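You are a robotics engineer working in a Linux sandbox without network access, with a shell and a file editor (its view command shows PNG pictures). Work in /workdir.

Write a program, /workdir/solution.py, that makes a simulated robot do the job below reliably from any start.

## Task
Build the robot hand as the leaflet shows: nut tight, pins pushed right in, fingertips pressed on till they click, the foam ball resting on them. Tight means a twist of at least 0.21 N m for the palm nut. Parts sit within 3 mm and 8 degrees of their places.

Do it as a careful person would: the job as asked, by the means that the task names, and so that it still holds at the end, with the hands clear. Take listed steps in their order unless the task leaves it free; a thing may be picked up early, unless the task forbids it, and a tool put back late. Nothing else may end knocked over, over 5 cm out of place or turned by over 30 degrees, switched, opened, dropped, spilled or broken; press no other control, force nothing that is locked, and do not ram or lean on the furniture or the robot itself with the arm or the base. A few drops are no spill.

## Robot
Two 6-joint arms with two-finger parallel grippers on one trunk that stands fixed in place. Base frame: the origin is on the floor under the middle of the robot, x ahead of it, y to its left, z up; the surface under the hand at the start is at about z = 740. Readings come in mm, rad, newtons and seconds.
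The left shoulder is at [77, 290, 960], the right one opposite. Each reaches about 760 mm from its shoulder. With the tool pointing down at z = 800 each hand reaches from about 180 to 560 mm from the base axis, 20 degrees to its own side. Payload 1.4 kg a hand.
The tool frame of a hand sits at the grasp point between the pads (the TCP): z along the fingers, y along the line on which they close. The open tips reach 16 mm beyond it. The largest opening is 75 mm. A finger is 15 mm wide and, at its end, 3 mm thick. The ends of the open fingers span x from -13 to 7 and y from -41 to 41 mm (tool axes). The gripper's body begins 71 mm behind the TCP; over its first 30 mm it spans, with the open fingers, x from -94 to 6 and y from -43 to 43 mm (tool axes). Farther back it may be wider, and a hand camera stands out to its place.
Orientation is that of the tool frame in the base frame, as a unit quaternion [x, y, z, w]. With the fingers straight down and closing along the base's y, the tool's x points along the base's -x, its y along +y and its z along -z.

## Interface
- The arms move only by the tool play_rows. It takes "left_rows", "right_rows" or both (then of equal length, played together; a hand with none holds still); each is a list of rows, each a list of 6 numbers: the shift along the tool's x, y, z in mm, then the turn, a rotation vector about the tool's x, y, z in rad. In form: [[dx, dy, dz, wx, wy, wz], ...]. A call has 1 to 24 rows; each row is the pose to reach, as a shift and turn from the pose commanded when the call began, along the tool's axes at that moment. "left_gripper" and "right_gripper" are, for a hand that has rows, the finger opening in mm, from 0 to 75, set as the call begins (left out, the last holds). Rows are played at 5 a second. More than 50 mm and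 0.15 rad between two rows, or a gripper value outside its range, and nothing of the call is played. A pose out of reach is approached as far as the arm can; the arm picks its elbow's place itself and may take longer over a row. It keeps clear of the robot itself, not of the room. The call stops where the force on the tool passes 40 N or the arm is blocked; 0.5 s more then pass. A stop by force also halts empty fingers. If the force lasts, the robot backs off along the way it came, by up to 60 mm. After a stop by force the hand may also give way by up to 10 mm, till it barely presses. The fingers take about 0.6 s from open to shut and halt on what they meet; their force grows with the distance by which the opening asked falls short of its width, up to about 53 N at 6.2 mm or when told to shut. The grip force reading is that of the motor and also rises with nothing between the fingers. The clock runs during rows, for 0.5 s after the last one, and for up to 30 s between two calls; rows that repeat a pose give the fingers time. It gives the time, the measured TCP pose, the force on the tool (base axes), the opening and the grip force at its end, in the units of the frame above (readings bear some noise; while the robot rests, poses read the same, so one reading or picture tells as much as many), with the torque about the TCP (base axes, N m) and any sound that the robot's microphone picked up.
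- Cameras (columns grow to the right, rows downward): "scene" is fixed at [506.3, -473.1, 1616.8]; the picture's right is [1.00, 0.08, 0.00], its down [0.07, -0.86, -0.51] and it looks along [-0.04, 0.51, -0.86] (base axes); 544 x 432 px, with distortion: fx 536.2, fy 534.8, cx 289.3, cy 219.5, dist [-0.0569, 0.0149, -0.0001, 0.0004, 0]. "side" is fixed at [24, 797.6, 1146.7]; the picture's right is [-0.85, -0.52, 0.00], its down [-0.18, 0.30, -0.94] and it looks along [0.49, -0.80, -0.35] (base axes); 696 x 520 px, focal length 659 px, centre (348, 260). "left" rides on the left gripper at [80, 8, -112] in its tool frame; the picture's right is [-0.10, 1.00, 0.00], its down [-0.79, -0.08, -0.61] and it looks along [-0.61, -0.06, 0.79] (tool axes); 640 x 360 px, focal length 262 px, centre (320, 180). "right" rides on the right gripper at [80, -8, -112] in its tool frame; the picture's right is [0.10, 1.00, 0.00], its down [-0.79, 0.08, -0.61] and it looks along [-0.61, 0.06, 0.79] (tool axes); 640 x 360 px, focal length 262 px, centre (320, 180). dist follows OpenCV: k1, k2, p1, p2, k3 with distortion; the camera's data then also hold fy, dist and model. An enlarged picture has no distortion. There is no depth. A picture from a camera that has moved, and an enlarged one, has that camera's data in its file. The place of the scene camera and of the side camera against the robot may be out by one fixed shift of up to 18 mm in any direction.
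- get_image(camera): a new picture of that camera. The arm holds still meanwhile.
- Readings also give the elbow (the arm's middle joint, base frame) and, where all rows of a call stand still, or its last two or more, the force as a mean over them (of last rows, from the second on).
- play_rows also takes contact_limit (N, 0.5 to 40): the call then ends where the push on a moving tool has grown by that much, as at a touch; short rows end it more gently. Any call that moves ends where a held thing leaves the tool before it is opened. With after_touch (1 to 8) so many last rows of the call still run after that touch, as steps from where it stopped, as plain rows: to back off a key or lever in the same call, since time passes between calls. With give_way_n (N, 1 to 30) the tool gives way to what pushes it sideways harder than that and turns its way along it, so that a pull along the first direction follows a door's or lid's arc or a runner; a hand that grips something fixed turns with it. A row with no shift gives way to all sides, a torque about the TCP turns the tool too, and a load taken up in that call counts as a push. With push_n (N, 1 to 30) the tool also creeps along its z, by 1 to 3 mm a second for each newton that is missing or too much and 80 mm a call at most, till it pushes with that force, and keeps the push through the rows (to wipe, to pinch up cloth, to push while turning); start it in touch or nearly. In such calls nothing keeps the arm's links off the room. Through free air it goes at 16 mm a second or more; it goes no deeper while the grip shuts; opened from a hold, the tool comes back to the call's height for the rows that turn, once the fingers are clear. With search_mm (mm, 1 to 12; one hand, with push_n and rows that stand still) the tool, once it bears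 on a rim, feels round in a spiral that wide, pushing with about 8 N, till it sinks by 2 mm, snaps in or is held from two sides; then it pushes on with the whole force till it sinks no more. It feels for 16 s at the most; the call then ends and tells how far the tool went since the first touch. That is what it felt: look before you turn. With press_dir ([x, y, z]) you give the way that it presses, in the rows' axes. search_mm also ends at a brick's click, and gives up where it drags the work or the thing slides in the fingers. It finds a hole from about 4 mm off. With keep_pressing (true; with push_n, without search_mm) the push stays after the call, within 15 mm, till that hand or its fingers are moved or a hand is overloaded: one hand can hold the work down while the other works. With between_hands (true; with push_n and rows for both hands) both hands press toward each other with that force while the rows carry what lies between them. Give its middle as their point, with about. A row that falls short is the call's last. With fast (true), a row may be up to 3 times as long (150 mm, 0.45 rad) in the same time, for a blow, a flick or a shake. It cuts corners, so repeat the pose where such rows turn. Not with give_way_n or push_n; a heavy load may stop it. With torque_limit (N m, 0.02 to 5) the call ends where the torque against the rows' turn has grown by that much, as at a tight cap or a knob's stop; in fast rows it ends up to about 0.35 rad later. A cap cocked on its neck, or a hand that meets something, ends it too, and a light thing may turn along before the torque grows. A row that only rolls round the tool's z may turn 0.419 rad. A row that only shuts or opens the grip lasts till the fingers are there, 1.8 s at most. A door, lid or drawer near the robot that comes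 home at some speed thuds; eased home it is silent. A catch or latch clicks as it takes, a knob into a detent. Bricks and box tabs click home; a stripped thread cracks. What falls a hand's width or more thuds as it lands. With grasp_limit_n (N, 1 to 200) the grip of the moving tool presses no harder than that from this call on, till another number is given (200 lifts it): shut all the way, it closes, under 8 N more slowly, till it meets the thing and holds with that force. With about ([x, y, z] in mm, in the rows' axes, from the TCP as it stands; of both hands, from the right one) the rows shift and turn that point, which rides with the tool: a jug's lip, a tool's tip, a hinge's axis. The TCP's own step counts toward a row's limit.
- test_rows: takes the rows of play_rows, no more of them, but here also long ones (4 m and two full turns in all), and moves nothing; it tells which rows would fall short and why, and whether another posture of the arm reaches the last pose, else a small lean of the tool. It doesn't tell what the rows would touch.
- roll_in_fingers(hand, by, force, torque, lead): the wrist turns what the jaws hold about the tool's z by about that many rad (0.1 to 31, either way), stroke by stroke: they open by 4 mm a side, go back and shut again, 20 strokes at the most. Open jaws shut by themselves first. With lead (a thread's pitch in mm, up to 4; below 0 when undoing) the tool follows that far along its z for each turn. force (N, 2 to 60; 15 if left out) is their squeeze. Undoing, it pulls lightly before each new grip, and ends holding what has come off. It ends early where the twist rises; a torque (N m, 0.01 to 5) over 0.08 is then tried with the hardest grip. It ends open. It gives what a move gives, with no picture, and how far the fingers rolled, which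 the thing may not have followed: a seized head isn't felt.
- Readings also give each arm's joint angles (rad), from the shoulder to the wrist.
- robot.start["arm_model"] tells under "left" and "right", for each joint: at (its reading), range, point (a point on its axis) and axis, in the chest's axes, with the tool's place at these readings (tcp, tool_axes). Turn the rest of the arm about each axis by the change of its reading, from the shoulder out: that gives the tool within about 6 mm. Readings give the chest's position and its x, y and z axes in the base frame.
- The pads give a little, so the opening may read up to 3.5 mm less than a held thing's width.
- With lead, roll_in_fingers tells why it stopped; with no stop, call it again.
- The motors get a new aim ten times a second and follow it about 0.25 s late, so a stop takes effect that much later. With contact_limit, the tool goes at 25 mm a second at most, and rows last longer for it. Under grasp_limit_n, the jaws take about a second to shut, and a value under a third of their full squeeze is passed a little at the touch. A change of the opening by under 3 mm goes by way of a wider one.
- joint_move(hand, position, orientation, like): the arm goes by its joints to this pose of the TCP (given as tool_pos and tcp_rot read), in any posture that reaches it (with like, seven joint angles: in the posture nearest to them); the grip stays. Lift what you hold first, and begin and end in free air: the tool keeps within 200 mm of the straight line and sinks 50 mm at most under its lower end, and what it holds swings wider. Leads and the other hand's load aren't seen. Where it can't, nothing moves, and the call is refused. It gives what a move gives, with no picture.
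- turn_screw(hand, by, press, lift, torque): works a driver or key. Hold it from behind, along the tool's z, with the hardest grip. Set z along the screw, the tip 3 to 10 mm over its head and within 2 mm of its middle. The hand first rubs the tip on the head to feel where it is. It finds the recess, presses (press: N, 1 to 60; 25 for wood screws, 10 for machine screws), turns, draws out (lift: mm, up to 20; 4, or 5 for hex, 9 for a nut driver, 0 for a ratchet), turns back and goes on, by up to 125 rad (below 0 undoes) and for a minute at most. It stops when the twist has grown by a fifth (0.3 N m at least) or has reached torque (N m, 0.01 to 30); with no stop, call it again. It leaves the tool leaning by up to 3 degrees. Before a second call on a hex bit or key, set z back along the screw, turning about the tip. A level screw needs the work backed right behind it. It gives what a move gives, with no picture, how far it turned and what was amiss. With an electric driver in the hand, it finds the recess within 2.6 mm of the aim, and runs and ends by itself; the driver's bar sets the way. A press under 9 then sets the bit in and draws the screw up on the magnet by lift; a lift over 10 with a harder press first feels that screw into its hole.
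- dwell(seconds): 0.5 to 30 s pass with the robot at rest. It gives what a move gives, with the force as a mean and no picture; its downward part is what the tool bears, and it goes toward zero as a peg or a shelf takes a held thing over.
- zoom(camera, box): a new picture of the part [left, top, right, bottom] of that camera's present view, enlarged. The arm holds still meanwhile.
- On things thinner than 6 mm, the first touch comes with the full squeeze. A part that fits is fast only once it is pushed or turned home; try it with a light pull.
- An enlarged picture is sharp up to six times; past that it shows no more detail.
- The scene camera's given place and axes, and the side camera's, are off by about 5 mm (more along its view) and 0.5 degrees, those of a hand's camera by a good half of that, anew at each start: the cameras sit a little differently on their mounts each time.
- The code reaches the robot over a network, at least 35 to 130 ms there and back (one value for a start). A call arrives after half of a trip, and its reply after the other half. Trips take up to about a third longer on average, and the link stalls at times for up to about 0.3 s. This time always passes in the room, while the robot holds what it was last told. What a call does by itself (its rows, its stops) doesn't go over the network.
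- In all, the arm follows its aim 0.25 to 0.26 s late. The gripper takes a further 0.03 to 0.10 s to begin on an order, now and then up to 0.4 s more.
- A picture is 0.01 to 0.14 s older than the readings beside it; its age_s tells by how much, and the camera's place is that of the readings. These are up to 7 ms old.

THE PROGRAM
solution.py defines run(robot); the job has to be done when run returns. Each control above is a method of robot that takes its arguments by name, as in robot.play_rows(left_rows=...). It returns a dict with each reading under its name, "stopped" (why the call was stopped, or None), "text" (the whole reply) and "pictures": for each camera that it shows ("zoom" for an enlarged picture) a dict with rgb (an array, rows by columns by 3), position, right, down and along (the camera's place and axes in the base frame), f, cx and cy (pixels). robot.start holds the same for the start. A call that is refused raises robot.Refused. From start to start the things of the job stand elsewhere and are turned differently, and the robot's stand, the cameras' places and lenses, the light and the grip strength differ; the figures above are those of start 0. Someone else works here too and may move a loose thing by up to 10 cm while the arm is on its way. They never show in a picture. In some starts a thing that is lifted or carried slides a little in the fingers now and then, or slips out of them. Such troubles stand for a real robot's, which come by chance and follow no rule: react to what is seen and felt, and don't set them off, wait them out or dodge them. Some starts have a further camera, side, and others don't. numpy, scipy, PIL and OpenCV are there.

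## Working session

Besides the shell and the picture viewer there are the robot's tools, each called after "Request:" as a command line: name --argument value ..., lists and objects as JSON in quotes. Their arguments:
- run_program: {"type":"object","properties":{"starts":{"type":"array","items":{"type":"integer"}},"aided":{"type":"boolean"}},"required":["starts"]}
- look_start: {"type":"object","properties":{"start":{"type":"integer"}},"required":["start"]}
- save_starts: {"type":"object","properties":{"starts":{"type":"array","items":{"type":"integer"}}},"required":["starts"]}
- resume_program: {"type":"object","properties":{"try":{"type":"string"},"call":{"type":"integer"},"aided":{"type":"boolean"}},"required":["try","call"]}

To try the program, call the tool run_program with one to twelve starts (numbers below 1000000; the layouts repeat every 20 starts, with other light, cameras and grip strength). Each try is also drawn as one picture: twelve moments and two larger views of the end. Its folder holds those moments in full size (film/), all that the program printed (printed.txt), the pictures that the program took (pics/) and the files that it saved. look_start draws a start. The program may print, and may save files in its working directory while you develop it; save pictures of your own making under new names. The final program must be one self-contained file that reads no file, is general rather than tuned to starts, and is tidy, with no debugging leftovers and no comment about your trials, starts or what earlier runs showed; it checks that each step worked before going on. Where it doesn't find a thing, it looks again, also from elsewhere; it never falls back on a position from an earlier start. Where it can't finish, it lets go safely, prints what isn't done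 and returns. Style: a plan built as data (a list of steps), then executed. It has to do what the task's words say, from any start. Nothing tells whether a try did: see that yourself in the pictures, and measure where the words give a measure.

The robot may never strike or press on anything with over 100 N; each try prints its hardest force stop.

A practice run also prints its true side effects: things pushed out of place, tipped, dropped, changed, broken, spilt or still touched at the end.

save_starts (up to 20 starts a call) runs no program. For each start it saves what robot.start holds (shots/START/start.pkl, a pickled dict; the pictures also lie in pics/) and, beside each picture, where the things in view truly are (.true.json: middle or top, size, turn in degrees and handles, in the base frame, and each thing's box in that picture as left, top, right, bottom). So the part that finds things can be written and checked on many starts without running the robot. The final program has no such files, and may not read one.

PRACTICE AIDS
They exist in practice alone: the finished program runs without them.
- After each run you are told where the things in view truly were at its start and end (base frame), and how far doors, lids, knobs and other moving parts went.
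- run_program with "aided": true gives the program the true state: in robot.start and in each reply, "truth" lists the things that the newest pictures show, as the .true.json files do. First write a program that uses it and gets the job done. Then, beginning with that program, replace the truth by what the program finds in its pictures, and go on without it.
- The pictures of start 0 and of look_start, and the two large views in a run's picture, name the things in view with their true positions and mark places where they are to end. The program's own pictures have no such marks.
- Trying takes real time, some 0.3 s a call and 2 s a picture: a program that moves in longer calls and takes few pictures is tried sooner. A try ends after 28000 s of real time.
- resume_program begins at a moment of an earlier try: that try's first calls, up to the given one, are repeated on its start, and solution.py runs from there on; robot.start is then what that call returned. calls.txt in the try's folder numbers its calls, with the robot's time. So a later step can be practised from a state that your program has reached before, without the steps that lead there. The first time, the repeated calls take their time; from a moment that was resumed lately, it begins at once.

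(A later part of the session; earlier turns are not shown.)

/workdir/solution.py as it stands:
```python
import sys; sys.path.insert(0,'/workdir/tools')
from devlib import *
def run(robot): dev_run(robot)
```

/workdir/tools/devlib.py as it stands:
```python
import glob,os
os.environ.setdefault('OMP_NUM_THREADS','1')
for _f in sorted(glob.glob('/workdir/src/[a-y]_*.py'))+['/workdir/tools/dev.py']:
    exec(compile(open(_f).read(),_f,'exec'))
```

Request:
run_program --starts '[149,151,152,153,154,155,156,157,158,161]'

```text
start 149: the program ran to its end; ended at 1483 s after 978 calls; force stops 0; side effects: none; picture: runs/045_start149/film.png
truly, at the start (base frame, mm): wrist base middle [339.0, 145.0, 787.0], turned 147.0 degrees; palm plate middle [386.0, 508.0, 755.0], turned 149.0 degrees; finger motor middle [486.0, 97.0, 764.0], turned 39.0 degrees; robot finger middle [569.0, 37.0, 795.0], turned -1.0 degrees; knuckle pin middle [373.0, 28.0, 748.0], turned -101.0 degrees; finger motor middle [597.0, 144.0, 764.0], turned -131.0 degrees; robot finger middle [568.0, -23.0, 795.0], turned -1.0 degrees; knuckle pin middle [326.0, -21.0, 748.0], turned -121.0 degrees; finger motor middle [496.0, 297.0, 764.0], turned -61.0 degrees; robot finger middle [567.0, -83.0, 795.0], turned -1.0 degrees; knuckle pin middle [374.0, -108.0, 748.0], turned -101.0 degrees; small foam ball middle [422.0, -287.0, 765.0], turned -38.0 degrees; fingertip middle [508.0, 144.0, 750.0], turned -98.0 degrees; fingertip middle [441.0, -12.0, 750.0], turned -75.0 degrees; fingertip middle [489.0, -45.0, 750.0], turned -164.0 degrees; palm nut middle [521.0, 195.0, 747.0], turned 28.0 degrees
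truly, at the end (base frame, mm): wrist base middle [413.0, 148.0, 787.0], turned 95.0 degrees; palm plate middle [402.0, 147.0, 827.0], turned 95.0 degrees; finger motor middle [422.0, 169.0, 794.0], turned 84.0 degrees; robot finger middle [437.0, 113.0, 867.0], turned -55.0 degrees; knuckle pin middle [444.0, 192.0, 833.0], turned 65.0 degrees; finger motor middle [390.0, 146.0, 794.0], turned -102.0 degrees; robot finger middle [431.0, 186.0, 867.0], turned 65.0 degrees; knuckle pin middle [359.0, 153.0, 832.0], turned -173.0 degrees; finger motor middle [426.0, 129.0, 794.0], turned -91.0 degrees; robot finger middle [371.0, 144.0, 867.0], turned -175.0 degrees; knuckle pin middle [436.0, 99.0, 832.0], turned -54.0 degrees; small foam ball middle [413.0, 147.0, 946.0], turned 58.0 degrees; fingertip middle [420.0, 163.0, 915.0], turned -79.0 degrees; fingertip middle [395.0, 146.0, 916.0], turned -63.0 degrees; fingertip middle [423.0, 133.0, 915.0], turned -173.0 degrees; palm nut middle [413.0, 148.0, 827.0], turned -50.0 degrees
built

start 151: the program ran to its end; ended at 1464 s after 970 calls; force stops 0; side effects: none; picture: runs/045_start151/film.png
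truly, at the start (base frame, mm): wrist base middle [500.0, 45.0, 787.0], turned 164.0 degrees; palm plate middle [354.0, 223.0, 755.0], turned -120.0 degrees; finger motor middle [318.0, 366.0, 764.0], turned -81.0 degrees; robot finger middle [548.0, -110.0, 795.0], turned -6.0 degrees; knuckle pin middle [349.0, 45.0, 748.0], turned -115.0 degrees; finger motor middle [581.0, 155.0, 764.0], turned 29.0 degrees; robot finger middle [542.0, -170.0, 795.0], turned -6.0 degrees; knuckle pin middle [363.0, -77.0, 748.0], turned -74.0 degrees; finger motor middle [508.0, 206.0, 764.0], turned 63.0 degrees; robot finger middle [536.0, -230.0, 795.0], turned -6.0 degrees; knuckle pin middle [283.0, -192.0, 748.0], turned -127.0 degrees; small foam ball middle [342.0, -331.0, 765.0], turned -17.0 degrees; fingertip middle [460.0, -82.0, 750.0], turned -96.0 degrees; fingertip middle [312.0, -35.0, 750.0], turned 62.0 degrees; fingertip middle [451.0, -207.0, 750.0], turned 98.0 degrees; palm nut middle [437.0, 387.0, 747.0], turned -21.0 degrees
truly, at the end (base frame, mm): wrist base middle [373.0, 39.0, 787.0], turned 121.0 degrees; palm plate middle [383.0, 34.0, 827.0], turned -119.0 degrees; finger motor middle [393.0, 28.0, 794.0], turned -140.0 degrees; robot finger middle [372.0, 82.0, 867.0], turned 91.0 degrees; knuckle pin middle [324.0, 20.0, 833.0], turned -150.0 degrees; finger motor middle [353.0, 27.0, 794.0], turned 179.0 degrees; robot finger middle [411.0, 19.0, 867.0], turned -29.0 degrees; knuckle pin middle [416.0, 5.0, 832.0], turned -28.0 degrees; finger motor middle [372.0, 62.0, 794.0], turned 145.0 degrees; robot finger middle [337.0, 17.0, 867.0], turned -149.0 degrees; knuckle pin middle [382.0, 92.0, 832.0], turned 90.0 degrees; small foam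 ball middle [374.0, 40.0, 946.0], turned -29.0 degrees; fingertip middle [389.0, 31.0, 915.0], turned -118.0 degrees; fingertip middle [359.0, 30.0, 915.0], turned 92.0 degrees; fingertip middle [373.0, 57.0, 915.0], turned 171.0 degrees; palm nut middle [373.0, 39.0, 827.0], turned -97.0 degrees
built

start 152: the program ran to its end; ended at 1748 s after 1127 calls; force stops 0; side effects: none; picture: runs/045_start152/film.png
truly, at the start (base frame, mm): wrist base middle [493.0, 265.0, 787.0], turned -113.0 degrees; palm plate middle [296.0, 351.0, 755.0], turned 173.0 degrees; finger motor middle [260.0, 206.0, 764.0], turned -29.0 degrees; robot finger middle [524.0, -31.0, 795.0], turned 9.0 degrees; knuckle pin middle [234.0, 57.0, 748.0], turned -127.0 degrees; finger motor middle [476.0, 457.0, 764.0], turned 106.0 degrees; robot finger middle [534.0, -90.0, 795.0], turned 9.0 degrees; knuckle pin middle [417.0, -27.0, 748.0], turned -96.0 degrees; finger motor middle [327.0, 518.0, 764.0], turned -19.0 degrees; robot finger middle [544.0, -149.0, 795.0], turned 9.0 degrees; knuckle pin middle [254.0, -32.0, 748.0], turned -60.0 degrees; small foam ball middle [493.0, -254.0, 765.0], turned 153.0 degrees; fingertip middle [345.0, 25.0, 750.0], turned 47.0 degrees; fingertip middle [435.0, 66.0, 750.0], turned -4.0 degrees; fingertip middle [409.0, -112.0, 750.0], turned 174.0 degrees; palm nut middle [412.0, 586.0, 747.0], turned -15.0 degrees
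truly, at the end (base frame, mm): wrist base middle [386.0, 73.0, 787.0], turned -104.0 degrees; palm plate middle [378.0, 66.0, 827.0], turned 136.0 degrees; finger motor middle [379.0, 96.0, 794.0], turned -79.0 degrees; robot finger middle [356.0, 42.0, 867.0], turned -134.0 degrees; knuckle pin middle [380.0, 127.0, 833.0], turned 108.0 degrees; finger motor middle [369.0, 57.0, 794.0], turned -31.0 degrees; robot finger middle [426.0, 63.0, 867.0], turned -14.0 degrees; knuckle pin middle [434.0, 51.0, 832.0], turned -13.0 degrees; finger motor middle [408.0, 68.0, 794.0], turned -87.0 degrees; robot finger middle [373.0, 114.0, 867.0], turned 106.0 degrees; knuckle pin middle [341.0, 41.0, 832.0], turned -132.0 degrees; small foam ball middle [385.0, 73.0, 946.0], turned -162.0 degrees; fingertip middle [373.0, 60.0, 915.0], turned 7.0 degrees; fingertip middle [380.0, 89.0, 915.0], turned 2.0 degrees; fingertip middle [403.0, 69.0, 916.0], turned -143.0 degrees; palm nut middle [386.0, 73.0, 827.0], turned -104.0 degrees
put the second motor on the wrist base: the right arm stopped in row 4 (right hand): the held thing left the tool; the commanded pose is now the measured one
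put the third fingertip on the third finger: the left arm stopped in row 17 (left hand): the held thing left the tool; the commanded pose is now the measured one
put the third fingertip on the third finger: the fingertip is not where it was
built

start 153: the program ran to its end; ended at 1494 s after 993 calls; force stops 0; side effects: none; picture: runs/045_start153/film.png
truly, at the start (base frame, mm): wrist base middle [502.0, 104.0, 787.0], turned 2.0 degrees; palm plate middle [272.0, 260.0, 755.0], turned 15.0 degrees; finger motor middle [436.0, 227.0, 764.0], turned 17.0 degrees; robot finger middle [483.0, -40.0, 795.0], turned 31.0 degrees; knuckle pin middle [343.0, 145.0, 748.0], turned -118.0 degrees; finger motor middle [370.0, 520.0, 764.0], turned -54.0 degrees; robot finger middle [513.0, -91.0, 795.0], turned 31.0 degrees; knuckle pin middle [254.0, 13.0, 748.0], turned -119.0 degrees; finger motor middle [433.0, 334.0, 764.0], turned -161.0 degrees; robot finger middle [544.0, -143.0, 795.0], turned 31.0 degrees; knuckle pin middle [240.0, -96.0, 748.0], turned -82.0 degrees; small foam ball middle [432.0, -242.0, 765.0], turned -133.0 degrees; fingertip middle [406.0, 121.0, 750.0], turned 85.0 degrees; fingertip middle [405.0, 42.0, 750.0], turned 68.0 degrees; fingertip middle [401.0, -108.0, 750.0], turned -89.0 degrees; palm nut middle [537.0, 575.0, 747.0], turned 170.0 degrees
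truly, at the end (base frame, mm): wrist base middle [349.0, 13.0, 787.0], turned -8.0 degrees; palm plate middle [350.0, 23.0, 827.0], turned -8.0 degrees; finger motor middle [367.0, -2.0, 794.0], turned -27.0 degrees; robot finger middle [309.0, -3.0, 867.0], turned -158.0 degrees; knuckle pin middle [350.0, 157.0, 748.0], turned -91.0 degrees; finger motor middle [328.0, 4.0, 794.0], turned 124.0 degrees; robot finger middle [383.0, -15.0, 867.0], turned -38.0 degrees; knuckle pin middle [226.0, 32.0, 748.0], turned -180.0 degrees; finger motor middle [352.0, 35.0, 794.0], turned -102.0 degrees; robot finger middle [355.0, 55.0, 867.0], turned 82.0 degrees; knuckle pin middle [366.0, 64.0, 832.0], turned 87.0 degrees; small foam ball middle [432.0, -242.0, 765.0], turned -133.0 degrees; fingertip middle [406.0, 121.0, 750.0], turned 85.0 degrees; fingertip middle [415.0, 177.0, 750.0], turned 41.0 degrees; fingertip middle [401.0, -108.0, 750.0], turned -89.0 degrees; palm nut middle [349.0, 13.0, 827.0], turned 48.0 degrees
stand the wrist base within reach: the jaws do not get round the pin
stand the wrist base within reach: the jaws do not get round the pin
stand the wrist base within reach: the jaws do not get round the pin
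stand the wrist base within reach: the right arm fell short
stand the wrist base within reach: the jaws do not get round the pin
put the palm plate on the wrist base: the palm plate is not where it was
put the third finger on the palm plate: the finger is not where it was
put the second pin on the palm plate: the jaws do not get round the pin
put the second pin on the palm plate: the jaws do not get round the pin
put the second pin on the palm plate: the jaws do not get round the pin
put the second pin on the palm plate: the jaws do not get round the pin
put the second pin on the palm plate: the jaws do not get round the pin
put the second pin on the palm plate: the jaws do not get round the pin
put the second pin on the palm plate: the jaws do not get round the pin
put the second pin on the palm plate: the jaws do not get round the pin
put the second pin on the palm plate: the jaws do not get round the pin
FAILED at put the second pin on the palm plate

start 154: the program ran to its end; ended at 1400 s after 905 calls; force stops 0; side effects: none; picture: runs/045_start154/film.png
truly, at the start (base frame, mm): wrist base middle [363.0, 145.0, 787.0], turned 104.0 degrees; palm plate middle [560.0, 486.0, 755.0], turned 95.0 degrees; finger motor middle [423.0, 366.0, 764.0], turned 37.0 degrees; robot finger middle [544.0, 82.0, 795.0], turned 24.0 degrees; knuckle pin middle [336.0, 24.0, 748.0], turned -72.0 degrees; finger motor middle [321.0, 433.0, 764.0], turned -163.0 degrees; robot finger middle [568.0, 27.0, 795.0], turned 24.0 degrees; knuckle pin middle [408.0, 21.0, 748.0], turned -107.0 degrees; finger motor middle [402.0, 461.0, 764.0], turned -170.0 degrees; robot finger middle [593.0, -28.0, 795.0], turned 24.0 degrees; knuckle pin middle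 [317.0, -88.0, 748.0], turned -66.0 degrees; small foam ball middle [350.0, -274.0, 765.0], turned 68.0 degrees; fingertip middle [469.0, -6.0, 750.0], turned -109.0 degrees; fingertip middle [422.0, -39.0, 750.0], turned -101.0 degrees; fingertip middle [481.0, -125.0, 750.0], turned -32.0 degrees; palm nut middle [506.0, 304.0, 747.0], turned 147.0 degrees
truly, at the end (base frame, mm): wrist base middle [378.0, 161.0, 787.0], turned 93.0 degrees; palm plate middle [382.0, 170.0, 827.0], turned -27.0 degrees; finger motor middle [354.0, 160.0, 794.0], turned 36.0 degrees; robot finger middle [400.0, 125.0, 867.0], turned -57.0 degrees; knuckle pin middle [409.0, 203.0, 832.0], turned 62.0 degrees; finger motor middle [388.0, 182.0, 794.0], turned -135.0 degrees; robot finger middle [397.0, 199.0, 867.0], turned 63.0 degrees; knuckle pin middle [398.0, 111.0, 833.0], turned -55.0 degrees; finger motor middle [390.0, 142.0, 794.0], turned 120.0 degrees; robot finger middle [335.0, 158.0, 867.0], turned -177.0 degrees; knuckle pin middle [323.0, 168.0, 832.0], turned -176.0 degrees; small foam ball middle [377.0, 161.0, 946.0], turned 101.0 degrees; fingertip middle [360.0, 160.0, 915.0], turned -118.0 degrees; fingertip middle [386.0, 177.0, 916.0], turned 62.0 degrees; fingertip middle [387.0, 146.0, 916.0], turned -2.0 degrees; palm nut middle [378.0, 161.0, 827.0], turned 60.0 degrees
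built

start 155: the program ran to its end; ended at 1883 s after 1138 calls; force stops 0; side effects: none; picture: runs/045_start155/film.png
truly, at the start (base frame, mm): wrist base middle [504.0, 109.0, 787.0], turned 5.0 degrees; palm plate middle [397.0, 320.0, 755.0], turned -180.0 degrees; finger motor middle [586.0, 434.0, 764.0], turned 79.0 degrees; robot finger middle [546.0, -89.0, 795.0], turned -23.0 degrees; knuckle pin middle [283.0, 7.0, 748.0], turned -59.0 degrees; finger motor middle [362.0, 442.0, 764.0], turned -80.0 degrees; robot finger middle [522.0, -145.0, 795.0], turned -23.0 degrees; knuckle pin middle [323.0, -86.0, 748.0], turned -79.0 degrees; finger motor middle [497.0, 209.0, 764.0], turned 67.0 degrees; robot finger middle [499.0, -200.0, 795.0], turned -23.0 degrees; knuckle pin middle [347.0, -22.0, 748.0], turned -100.0 degrees; small foam ball middle [356.0, -333.0, 765.0], turned -24.0 degrees; fingertip middle [534.0, 4.0, 750.0], turned 91.0 degrees; fingertip middle [497.0, 3.0, 750.0], turned -109.0 degrees; fingertip middle [399.0, -29.0, 750.0], turned -53.0 degrees; palm nut middle [463.0, 493.0, 747.0], turned -75.0 degrees
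truly, at the end (base frame, mm): wrist base middle [361.0, 52.0, 787.0], turned -6.0 degrees; palm plate middle [351.0, 48.0, 827.0], turned 113.0 degrees; finger motor middle [363.0, 75.0, 794.0], turned -34.0 degrees; robot finger middle [365.0, 94.0, 867.0], turned 83.0 degrees; knuckle pin middle [308.0, 40.0, 832.0], turned -155.0 degrees; finger motor middle [379.0, 39.0, 794.0], turned -147.0 degrees; robot finger middle [395.0, 27.0, 867.0], turned -37.0 degrees; knuckle pin middle [397.0, 13.0, 832.0], turned -36.0 degrees; finger motor middle [339.0, 43.0, 794.0], turned -71.0 degrees; robot finger middle [321.0, 35.0, 867.0], turned -157.0 degrees; knuckle pin middle [376.0, 104.0, 833.0], turned 84.0 degrees; small foam ball middle [360.0, 52.0, 946.0], turned 87.0 degrees; fingertip middle [345.0, 45.0, 915.0], turned 138.0 degrees; fingertip middle [374.0, 42.0, 915.0], turned -64.0 degrees; fingertip middle [362.0, 70.0, 916.0], turned 164.0 degrees; palm nut middle [361.0, 52.0, 827.0], turned -164.0 degrees
put the first fingertip on the first finger: the right arm stopped in row 1 (right hand): the held thing left the tool; the commanded pose is now the measured one
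put the third fingertip on the third finger: the left arm stopped in row 7 (left hand): the held thing left the tool; the commanded pose is now the measured one
put the third fingertip on the third finger: the fingertip had to be dragged within reach
put the third fingertip on the third finger: the fingertip had to be dragged within reach
put the third fingertip on the third finger: the fingertip had to be dragged within reach
built

start 156: the program ran to its end; ended at 1538 s after 1005 calls; force stops 0; side effects: none; picture: runs/045_start156/film.png
truly, at the start (base frame, mm): wrist base middle [345.0, 163.0, 787.0], turned -72.0 degrees; palm plate middle [441.0, 337.0, 755.0], turned 84.0 degrees; finger motor middle [597.0, 222.0, 764.0], turned -175.0 degrees; robot finger middle [587.0, 1.0, 795.0], turned -9.0 degrees; knuckle pin middle [317.0, 31.0, 748.0], turned -81.0 degrees; finger motor middle [325.0, 368.0, 764.0], turned 52.0 degrees; robot finger middle [578.0, -59.0, 795.0], turned -9.0 degrees; knuckle pin middle [427.0, -75.0, 748.0], turned -96.0 degrees; finger motor middle [524.0, 131.0, 764.0], turned 78.0 degrees; robot finger middle [568.0, -118.0, 795.0], turned -9.0 degrees; knuckle pin middle [335.0, -17.0, 748.0], turned -115.0 degrees; small foam ball middle [479.0, -151.0, 766.0], turned -95.0 degrees; fingertip middle [432.0, 27.0, 750.0], turned 174.0 degrees; fingertip middle [481.0, 77.0, 750.0], turned -74.0 degrees; fingertip middle [442.0, -6.0, 750.0], turned 88.0 degrees; palm nut middle [542.0, 451.0, 747.0], turned 39.0 degrees
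truly, at the end (base frame, mm): wrist base middle [366.0, 125.0, 787.0], turned -34.0 degrees; palm plate middle [372.0, 133.0, 827.0], turned -34.0 degrees; finger motor middle [343.0, 127.0, 794.0], turned -173.0 degrees; robot finger middle [385.0, 87.0, 867.0], turned -64.0 degrees; knuckle pin middle [313.0, 138.0, 832.0], turned 179.0 degrees; finger motor middle [376.0, 104.0, 794.0], turned -21.0 degrees; robot finger middle [389.0, 160.0, 867.0], turned 56.0 degrees; knuckle pin middle [403.0, 164.0, 832.0], turned 57.0 degrees; finger motor middle [379.0, 145.0, 794.0], turned -159.0 degrees; robot finger middle [324.0, 128.0, 867.0], turned 176.0 degrees; knuckle pin middle [381.0, 73.0, 833.0], turned -63.0 degrees; small foam ball middle [366.0, 125.0, 946.0], turned -53.0 degrees; fingertip middle [375.0, 140.0, 915.0], turned -168.0 degrees; fingertip middle [348.0, 126.0, 916.0], turned 21.0 degrees; fingertip middle [374.0, 109.0, 916.0], turned 175.0 degrees; palm nut middle [366.0, 125.0, 827.0], turned -48.0 degrees
put the third pin on the palm plate: the pin is not where it was
built

start 157: the program ran to its end; ended at 1514 s after 990 calls; force stops 0; side effects: none; picture: runs/045_start157/film.png
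truly, at the start (base frame, mm): wrist base middle [516.0, -12.0, 787.0], turned 176.0 degrees; palm plate middle [336.0, 208.0, 755.0], turned -105.0 degrees; finger motor middle [549.0, 288.0, 764.0], turned 38.0 degrees; robot finger middle [545.0, -149.0, 795.0], turned -10.0 degrees; knuckle pin middle [350.0, -18.0, 748.0], turned -89.0 degrees; finger motor middle [538.0, 214.0, 764.0], turned -2.0 degrees; robot finger middle [535.0, -209.0, 795.0], turned -10.0 degrees; knuckle pin middle [379.0, -157.0, 748.0], turned -59.0 degrees; finger motor middle [636.0, 194.0, 764.0], turned 14.0 degrees; robot finger middle [525.0, -268.0, 795.0], turned -10.0 degrees; knuckle pin middle [284.0, -122.0, 748.0], turned -104.0 degrees; small foam ball middle [296.0, -384.0, 765.0], turned 116.0 degrees; fingertip middle [419.0, -92.0, 750.0], turned 175.0 degrees; fingertip middle [450.0, -162.0, 750.0], turned -67.0 degrees; fingertip middle [364.0, -240.0, 750.0], turned -97.0 degrees; palm nut middle [620.0, 93.0, 747.0], turned 25.0 degrees
truly, at the end (base frame, mm): wrist base middle [331.0, 9.0, 787.0], turned -135.0 degrees; palm plate middle [338.0, 1.0, 827.0], turned -135.0 degrees; finger motor middle [309.0, 3.0, 794.0], turned -17.0 degrees; robot finger middle [342.0, 50.0, 867.0], turned 75.0 degrees; knuckle pin middle [277.0, 4.0, 833.0], turned -164.0 degrees; finger motor middle [337.0, 31.0, 794.0], turned 164.0 degrees; robot finger middle [361.0, -21.0, 867.0], turned -45.0 degrees; knuckle pin middle [362.0, -36.0, 832.0], turned -44.0 degrees; finger motor middle [347.0, -7.0, 794.0], turned 2.0 degrees; robot finger middle [290.0, -3.0, 867.0], turned -165.0 degrees; knuckle pin middle [354.0, 58.0, 832.0], turned 76.0 degrees; small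 foam ball middle [331.0, 9.0, 945.0], turned -154.0 degrees; fingertip middle [335.0, 25.0, 915.0], turned -126.0 degrees; fingertip middle [315.0, 4.0, 915.0], turned -26.0 degrees; fingertip middle [344.0, -4.0, 915.0], turned -83.0 degrees; palm nut middle [331.0, 9.0, 827.0], turned -1.0 degrees
put the third fingertip on the third finger: the fingertip is not where it was
built

start 158: the program ran to its end; ended at 1562 s after 1032 calls; force stops 0; side effects: none; picture: runs/045_start158/film.png
truly, at the start (base frame, mm): wrist base middle [380.0, 134.0, 787.0], turned 153.0 degrees; palm plate middle [502.0, 345.0, 755.0], turned -137.0 degrees; finger motor middle [627.0, 322.0, 764.0], turned -85.0 degrees; robot finger middle [560.0, -41.0, 795.0], turned 14.0 degrees; knuckle pin middle [347.0, 12.0, 748.0], turned -98.0 degrees; finger motor middle [524.0, 111.0, 764.0], turned 86.0 degrees; robot finger middle [574.0, -100.0, 795.0], turned 14.0 degrees; knuckle pin middle [413.0, -34.0, 748.0], turned -72.0 degrees; finger motor middle [572.0, 206.0, 764.0], turned -84.0 degrees; robot finger middle [588.0, -158.0, 795.0], turned 14.0 degrees; knuckle pin middle [387.0, -144.0, 748.0], turned -119.0 degrees; small foam ball middle [556.0, -300.0, 765.0], turned -113.0 degrees; fingertip middle [601.0, 35.0, 750.0], turned -29.0 degrees; fingertip middle [418.0, -88.0, 750.0], turned -110.0 degrees; fingertip middle [498.0, -161.0, 750.0], turned 125.0 degrees; palm nut middle [370.0, 368.0, 747.0], turned -55.0 degrees
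truly, at the end (base frame, mm): wrist base middle [352.0, 32.0, 787.0], turned 111.0 degrees; palm plate middle [360.0, 24.0, 827.0], turned -129.0 degrees; finger motor middle [355.0, 54.0, 794.0], turned -164.0 degrees; robot finger middle [385.0, 4.0, 867.0], turned -39.0 degrees; knuckle pin middle [370.0, 82.0, 832.0], turned 82.0 degrees; finger motor middle [370.0, 17.0, 794.0], turned -34.0 degrees; robot finger middle [359.0, 73.0, 867.0], turned 81.0 degrees; knuckle pin middle [299.0, 21.0, 833.0], turned -158.0 degrees; finger motor middle [330.0, 24.0, 794.0], turned -159.0 degrees; robot finger middle [312.0, 16.0, 867.0], turned -159.0 degrees; knuckle pin middle [387.0, -10.0, 832.0], turned -37.0 degrees; small foam ball middle [352.0, 31.0, 946.0], turned -64.0 degrees; fingertip middle [366.0, 20.0, 916.0], turned -61.0 degrees; fingertip middle [336.0, 25.0, 915.0], turned -78.0 degrees; fingertip middle [355.0, 48.0, 915.0], turned -178.0 degrees; palm nut middle [352.0, 32.0, 827.0], turned -133.0 degrees
stand the wrist base within reach: the pin is not where it was
built

start 161: the program ran to its end; ended at 1655 s after 1079 calls; force stops 0; side effects: none; picture: runs/045_start161/film.png
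truly, at the start (base frame, mm): wrist base middle [464.0, 92.0, 787.0], turned 76.0 degrees; palm plate middle [667.0, 316.0, 755.0], turned 132.0 degrees; finger motor middle [597.0, -92.0, 764.0], turned -58.0 degrees; robot finger middle [521.0, -202.0, 795.0], turned -32.0 degrees; knuckle pin middle [395.0, -14.0, 748.0], turned -158.0 degrees; finger motor middle [585.0, -6.0, 764.0], turned 117.0 degrees; robot finger middle [489.0, -253.0, 795.0], turned -32.0 degrees; knuckle pin middle [346.0, -34.0, 748.0], turned -135.0 degrees; finger motor middle [797.0, 188.0, 764.0], turned -94.0 degrees; robot finger middle [457.0, -304.0, 795.0], turned -32.0 degrees; knuckle pin middle [359.0, -106.0, 748.0], turned -120.0 degrees; small foam ball middle [370.0, -342.0, 765.0], turned -50.0 degrees; fingertip middle [661.0, -91.0, 750.0], turned 11.0 degrees; fingertip middle [534.0, -58.0, 750.0], turned -104.0 degrees; fingertip middle [422.0, -183.0, 750.0], turned -85.0 degrees; palm nut middle [597.0, 188.0, 747.0], turned 158.0 degrees
truly, at the end (base frame, mm): wrist base middle [369.0, -42.0, 787.0], turned 75.0 degrees; palm plate middle [359.0, -39.0, 827.0], turned 74.0 degrees; finger motor middle [375.0, -65.0, 794.0], turned 10.0 degrees; robot finger middle [399.0, -13.0, 867.0], turned 44.0 degrees; knuckle pin middle [414.0, -12.0, 833.0], turned 45.0 degrees; finger motor middle [347.0, -36.0, 794.0], turned 94.0 degrees; robot finger middle [379.0, -83.0, 867.0], turned -76.0 degrees; knuckle pin middle [321.0, -18.0, 832.0], turned 163.0 degrees; finger motor middle [385.0, -26.0, 794.0], turned -122.0 degrees; robot finger middle [328.0, -30.0, 867.0], turned 164.0 degrees; knuckle pin middle [372.0, -95.0, 832.0], turned -77.0 degrees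; small foam ball middle [368.0, -42.0, 946.0], turned 8.0 degrees; fingertip middle [381.0, -30.0, 916.0], turned 47.0 degrees; fingertip middle [373.0, -59.0, 915.0], turned -116.0 degrees; fingertip middle [352.0, -37.0, 915.0], turned -76.0 degrees; palm nut middle [369.0, -42.0, 827.0], turned 89.0 degrees
stand the wrist base within reach: the motor had to be dragged within reach
stand the wrist base within reach: the motor had to be dragged within reach
built
```

```bash
cd /workdir; cat src/[a-y]_*.py > solution.py; wc -l src/*.py; grep -E "FAIL|\[| < " /tmp/fz_c.txt | head -20; tail -3 /tmp/fz_c.txt; ls runs/045_start153 | head -30; grep -n "" runs/045_start153/printed.txt | head -60
```

```text
   165 src/a_geometry.py
   143 src/b_shapes.py
   227 src/c_parts.py
   232 src/d_fit.py
   210 src/e_arm.py
    73 src/f_find.py
   182 src/g_reach.py
   172 src/h_bench.py
   565 src/i_work.py
   312 src/j_plan.py
  2281 total
425 029_start59/state_924 FAIL 9 0 [] ['put the second pin on the palm plate: no hand gets at the pin'] {}
    unblock < fetch < mount < work
446 029_start58/state_896 ok 55 3 ['move fingertip [664.  85.]', 'move fingertip [635.  22.]', 'move fingertip [482. -44.]'] ['   lag (np.float64(59.596439649711805), np.float64(0.20090946870441043))'] {}
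454 029_start61/state_744 ok 50 3 ['move pin [277. -55.]', 'move pin [ 358. -106.]', 'move pin [ 284. -100.]'] ['   lag (np.float64(62.164962032563075), np.float64(0.20827134465690358))'] {}
472 034_start77/state_307 ok 28 1 ['drop finger rest 2 [454.  48.]'] ['   command out of reach [1.32, 1.18, 0.89, 1.69, 2.9, 1.77] put the first finger on the palm plate'] {}
474 030_start64/state_340 ok 11 0 [] [] {('palm nut', 'back_off<tighten<work<fuzz<<module>'): np.float32(-1.7)}
488 043_start147/state_881 ok 39 2
489 043_start148/state_840 ok 28 0
490 034_start72/state_237 ok 20 1
calls.txt
dev.txt
film
film.png
fit
pics
printed.txt
replies.pkl
replies.txt
solution.py
state_23.pkl
state_259.pkl
state_300.pkl
state_338.pkl
state_372.pkl
state_407.pkl
state_456.pkl
state_496.pkl
state_591.pkl
state_631.pkl
state_69.pkl
state_712.pkl
state_767.pkl
state_837.pkl
state_848.pkl
1:stand the wrist base within reach: the jaws do not get round the pin
2:stand the wrist base within reach: the jaws do not get round the pin
3:stand the wrist base within reach: the jaws do not get round the pin
4:stand the wrist base within reach: the right arm fell short
5:stand the wrist base within reach: the jaws do not get round the pin
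6:put the palm plate on the wrist base: the palm plate is not where it was
7:put the third finger on the palm plate: the finger is not where it was
8:put the second pin on the palm plate: the jaws do not get round the pin
9:put the second pin on the palm plate: the jaws do not get round the pin
10:put the second pin on the palm plate: the jaws do not get round the pin
11:put the second pin on the palm plate: the jaws do not get round the pin
12:put the second pin on the palm plate: the jaws do not get round the pin
13:put the second pin on the palm plate: the jaws do not get round the pin
14:put the second pin on the palm plate: the jaws do not get round the pin
15:put the second pin on the palm plate: the jaws do not get round the pin
16:put the second pin on the palm plate: the jaws do not get round the pin
17:FAILED at put the second pin on the palm plate
```

```bash
cd /workdir; cat src/e_arm.py
```

```text
# ---------------------------------------------------------------- one arm and its camera

NO_LOAD = np.zeros(6)


class Setback(Exception):
    """Something went wrong that a fresh attempt may put right."""


class Astray(Setback):
    """A part is not where it should be."""

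    def __init__(self, text, part):
        super().__init__(text)
        self.part = part


def wrench(force=(0, 0, 0), torque=(0, 0, 0)):
    return np.r_[force, torque].astype(float)


def zoom_box(picture, T, centre, radius):
    """The part of a camera's picture that shows a ball of this radius."""
    height, width = picture["rgb"].shape[:2]
    x, y, depth = carry(inv(T), centre)
    scale = picture["f"] / max(depth, 30)
    half = np.array([width / height, 1]) * np.clip(radius * scale, height / 12, height / 2)
    middle = np.clip([picture["cx"] + x * scale, picture["cy"] + y * scale], half, (width, height) - half)
    return [int(round(value)) for value in (*(middle - half), *(middle + half))]


class Arm:
    """Moves in true poses. The errors are the joints' zeros, their sag, and the shift and tilt of the foot."""
    SPRINGS = np.array([80, 80, 80, 10, 10, 10.0])
    USUAL = np.r_[np.zeros(6), 0, 0.015, 0.01, 0.07, 0.05, 0, np.zeros(6)]
    SCATTER = np.r_[np.full(6, 0.06), 0, 0.02, 0.02, 0.04, 0.04, 0, 10, 10, 5, 0.012, 0.012, 0]

    def __init__(self, robot, side):
        self.robot, self.side, self.lens = robot, side, robot.start["pictures"][side]
        self.chain = Chain(robot.start["arm_model"][side], np.array(robot.start["chest position"]))
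        self.errors, self.sightings, self.earlier = self.USUAL, [], []
        self.note(robot.start)
        self.sent, self.goal, self.lead = self.read, self.T, np.zeros(6)
        self.stalk, self.mounts = np.array([80, 7.85 * np.sign(self.chain.foot[1]), -111.6]), []
        self.camera = pose((inv(self.read) @ camera_pose(self.lens))[:3, :3], self.stalk)
        self.held, self.grip, self.origin, self.load, self.neighbour = None, None, None, NO_LOAD, np.zeros((0, 4))
        self.retreat, self.clear, self.halted, self.swaying, self.heard = None, 75.0, False, False, ""

    def note(self, reply):
        self.reply = reply
        self.read = pose(Rotation.from_quat(reply[f"{self.side}_tcp_rot"]).as_matrix(), reply[f"{self.side}_tool_pos"])
        self.width = reply[f"{self.side}_grip_width"]

    @property
    def q(self):
        q = self.chain.inverse(self.read)
        return np.array(self.reply[f"{self.side}_joint angles"])[Chain.USED] if np.isnan(q).any() else q

    @property
    def T(self):
        return self.true(self.q)

    def _footing(self, errors):
        return shift(*self.chain.points[0]) @ from_row(errors[12:]) @ shift(*-self.chain.points[0])

    def _levers(self, q):
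        return -self.chain.jacobian(q, (-44, 0, -110))[2]

    def true(self, q):
        """Where the tool is when the joints read q."""
        sagged = q + self.errors[:6] + self.errors[6:12] * self._levers(q)
        return self._footing(self.errors) @ self.chain.forward(sagged)

    def rough_joints(self, poses):
        return self.chain.inverse(inv(self._footing(self.errors)) @ poses) - self.errors[:6]

    def slack(self, poses):
        return self.chain.slack(self.rough_joints(poses))

    def joints(self, T):
        """What the joints read when the tool is at T."""
        q = self.rough_joints(T)
        if np.isnan(q).any():
            raise Setback(f"out of the {self.side} arm's reach")
        return q - self.errors[6:12] * self._levers(q)

    def learn(self, T):
        """Takes in that the tool truly is at T now. Sightings from an earlier place may lie a little off together."""
        self.sightings.append((self.q, self._levers(self.q), inv(T)))

        def misses(shares):
            errors = self.USUAL + shares[:18] * self.SCATTER
            footing = self._footing(errors)
            places = (self.sightings, footing), (self.earlier, standing(*shares[18:] * (12, 12, 0.02), 0) @ footing)
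            rows = [to_row(back @ foot @ self.chain.forward(q + errors[:6] + errors[6:12] * levers))
                    for sightings, foot in places for q, levers, back in sightings]
            return np.r_[np.ravel(rows / np.repeat([0.5, 0.0025], 3)), shares]

        self.errors = self.USUAL + least_squares(misses, np.zeros(21), method="lm").x[:18] * self.SCATTER
        self.goal = self.true(self.chain.inverse(self.sent) - self.lead)

    def play(self, path, opening=None, **options):
        """Plays a path of joint angles. Any stop but one on torque is a setback."""
        poses, last = [], self.sent
        for q in path:
            T = self.chain.forward(q)
            count = int(max(np.divide(gap(last, T), (48, 0.145)))) + 1
            poses += [blend(last, T, (k + 1) / count) for k in range(count)]
            last = T
        if opening is not None:
            options[f"{self.side}_gripper"] = float(np.clip(opening, 0, 75))
        for chunk in np.array_split(poses or [self.sent], max(1, -(-len(poses) // 24))):
            rows = [to_row(inv(self.sent) @ T).tolist() for T in chunk]
            self.note(self.robot.play_rows(**{f"{self.side}_rows": rows}, **options))
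            self.sent, self.heard = chunk[-1], self.heard + str(self.reply.get("heard", ""))
            if self.reply["stopped"] or "out of reach" in self.reply["text"]:
                self.goal, self.lead, self.load = self.T, np.zeros(6), self.burden()
                self.sent, self.halted = self.chain.forward(self.q + self.strain(self.q, self.load)), True
                if "torque_limit" not in options:
                    raise Setback(f"the {self.side} arm {self.reply['stopped'] or 'fell short'}")
                return

    def set_jaws(self, opening, squeeze=200.0):
        self.play([], opening, grasp_limit_n=squeeze)

    def burden(self):
        return wrench(EZ * self.held.kind.weight) if self.held else NO_LOAD

    def strain(self, q, load):
        """How far the soft joints have to be led to bear a force and torque at the TCP."""
        return self.chain.jacobian(q).T @ load / self.SPRINGS if load.any() else 0.0

    def follow(self, poses, load=None, **options):
        """Goes through true poses, a row each, while the load that the tool bears changes to load."""
        loads = np.linspace(self.load, self.load if load is None else load, len(poses) + 1)[1:]
        path = [q + self.lead + self.strain(q, part) for q, part in zip(map(self.joints, poses), loads)]
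        self.goal, self.load = poses[-1], loads[-1]
        self.play(path, **options)

    def glide(self, T, step=12.0, rows=1, **options):
        """Goes in a straight line, at most step mm a row."""
        count = max(rows, int(max(np.divide(gap(self.goal, T), (step, step / 120)))) + 1)
        self.follow([blend(self.goal, T, (k + 1) / count) for k in range(count)], **options)

    def settle(self, T, within=1.0, step=12.0):
        """Goes to T and leads the joints against their friction till the readings agree, or at least nearly."""
        if T is not self.goal:
            self.glide(T, step)
        for leeway in (1, 1, 1, 2.5, 2.5, 2.5):
            if gap(self.T, T)[0] < leeway * within:
                break
            self.lead = np.clip(self.lead + 0.7 * (self.joints(T) - self.q), -0.03, 0.03)
            self.follow([T])

    def back_off(self):
        """Leaves close quarters for the pose of retreat; with no part held, eases off and opens first."""
        if self.retreat is not None:
            if not self.held:
                self.lead = np.zeros(6)
                self.follow([self.T] * 3, NO_LOAD)
                self.set_jaws(self.clear)
            retreat, self.retreat = self.retreat, None
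            self.glide(retreat, load=self.burden())

    def sweep(self, path):
        """Travels along a path of joint angles."""
        self.lead, self.goal, self.swaying = np.zeros(6), self.true(path[-1]), True
        self.play([q + self.strain(q, self.load) for q in path])
        if self.halted and not self.held:
            self.halted = False
            if max(np.divide(gap(self.sent, self.read), (6, 0.03))) > 1:
                self.sent = self.read
                self.play(path[-1:])

    def calm(self):
        """Stands still till the soft arm has stopped swaying. Where an empty hand rests hints at what was sent."""
        for _ in range(3 * self.swaying):
            before, self.swaying = self.read, False
            self.play([])
            if gap(before, self.read)[0] < 2:
                self.sent = blend(self.sent, self.read, 0 if self.held else 0.25)
                break

    def look(self, centre=None, radius=None):
        """A view from the hand, enlarged round a point if one is given."""
        self.calm()
        if centre is None:
            picture = self.robot.get_image(camera=self.side)["pictures"][self.side]
        else:
            box = zoom_box(self.lens, self.T @ self.camera, centre, radius)
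            picture = self.robot.zoom(camera=self.side, box=box)["pictures"]["zoom"]
        self.note(self.reply)
        given = camera_pose(picture)
        self.mounts.append(np.r_[given[:3, 3] - carry(self.read, self.stalk), to_row(inv(self.read) @ given)[3:]])
        offset, twist = np.split(np.median(self.mounts, axis=0), 2)
        self.read = shift(*-offset) @ given @ turn(-twist) @ shift(*-self.stalk)
        return View(picture, self.T @ self.camera)

    def find_camera(self):
        """Measures how the camera sits on the gripper from the jaws' outlines."""
        fit = Fit(EYE, doubt(EYE, self.camera, 2.5, 0.2))
        for opening in (75, 45, 15):
            self.set_jaws(opening)
            view, shape = self.look(self.T[:3, 3], 32), jaws(self.width)
            view.T = self.camera
            start = fit.T if fit.length else slide(view, shape, [EYE], reach=8)[0]
            fit = refine(view, shape, fit, start=start)
        self.camera = inv(fit.T) @ self.camera
```

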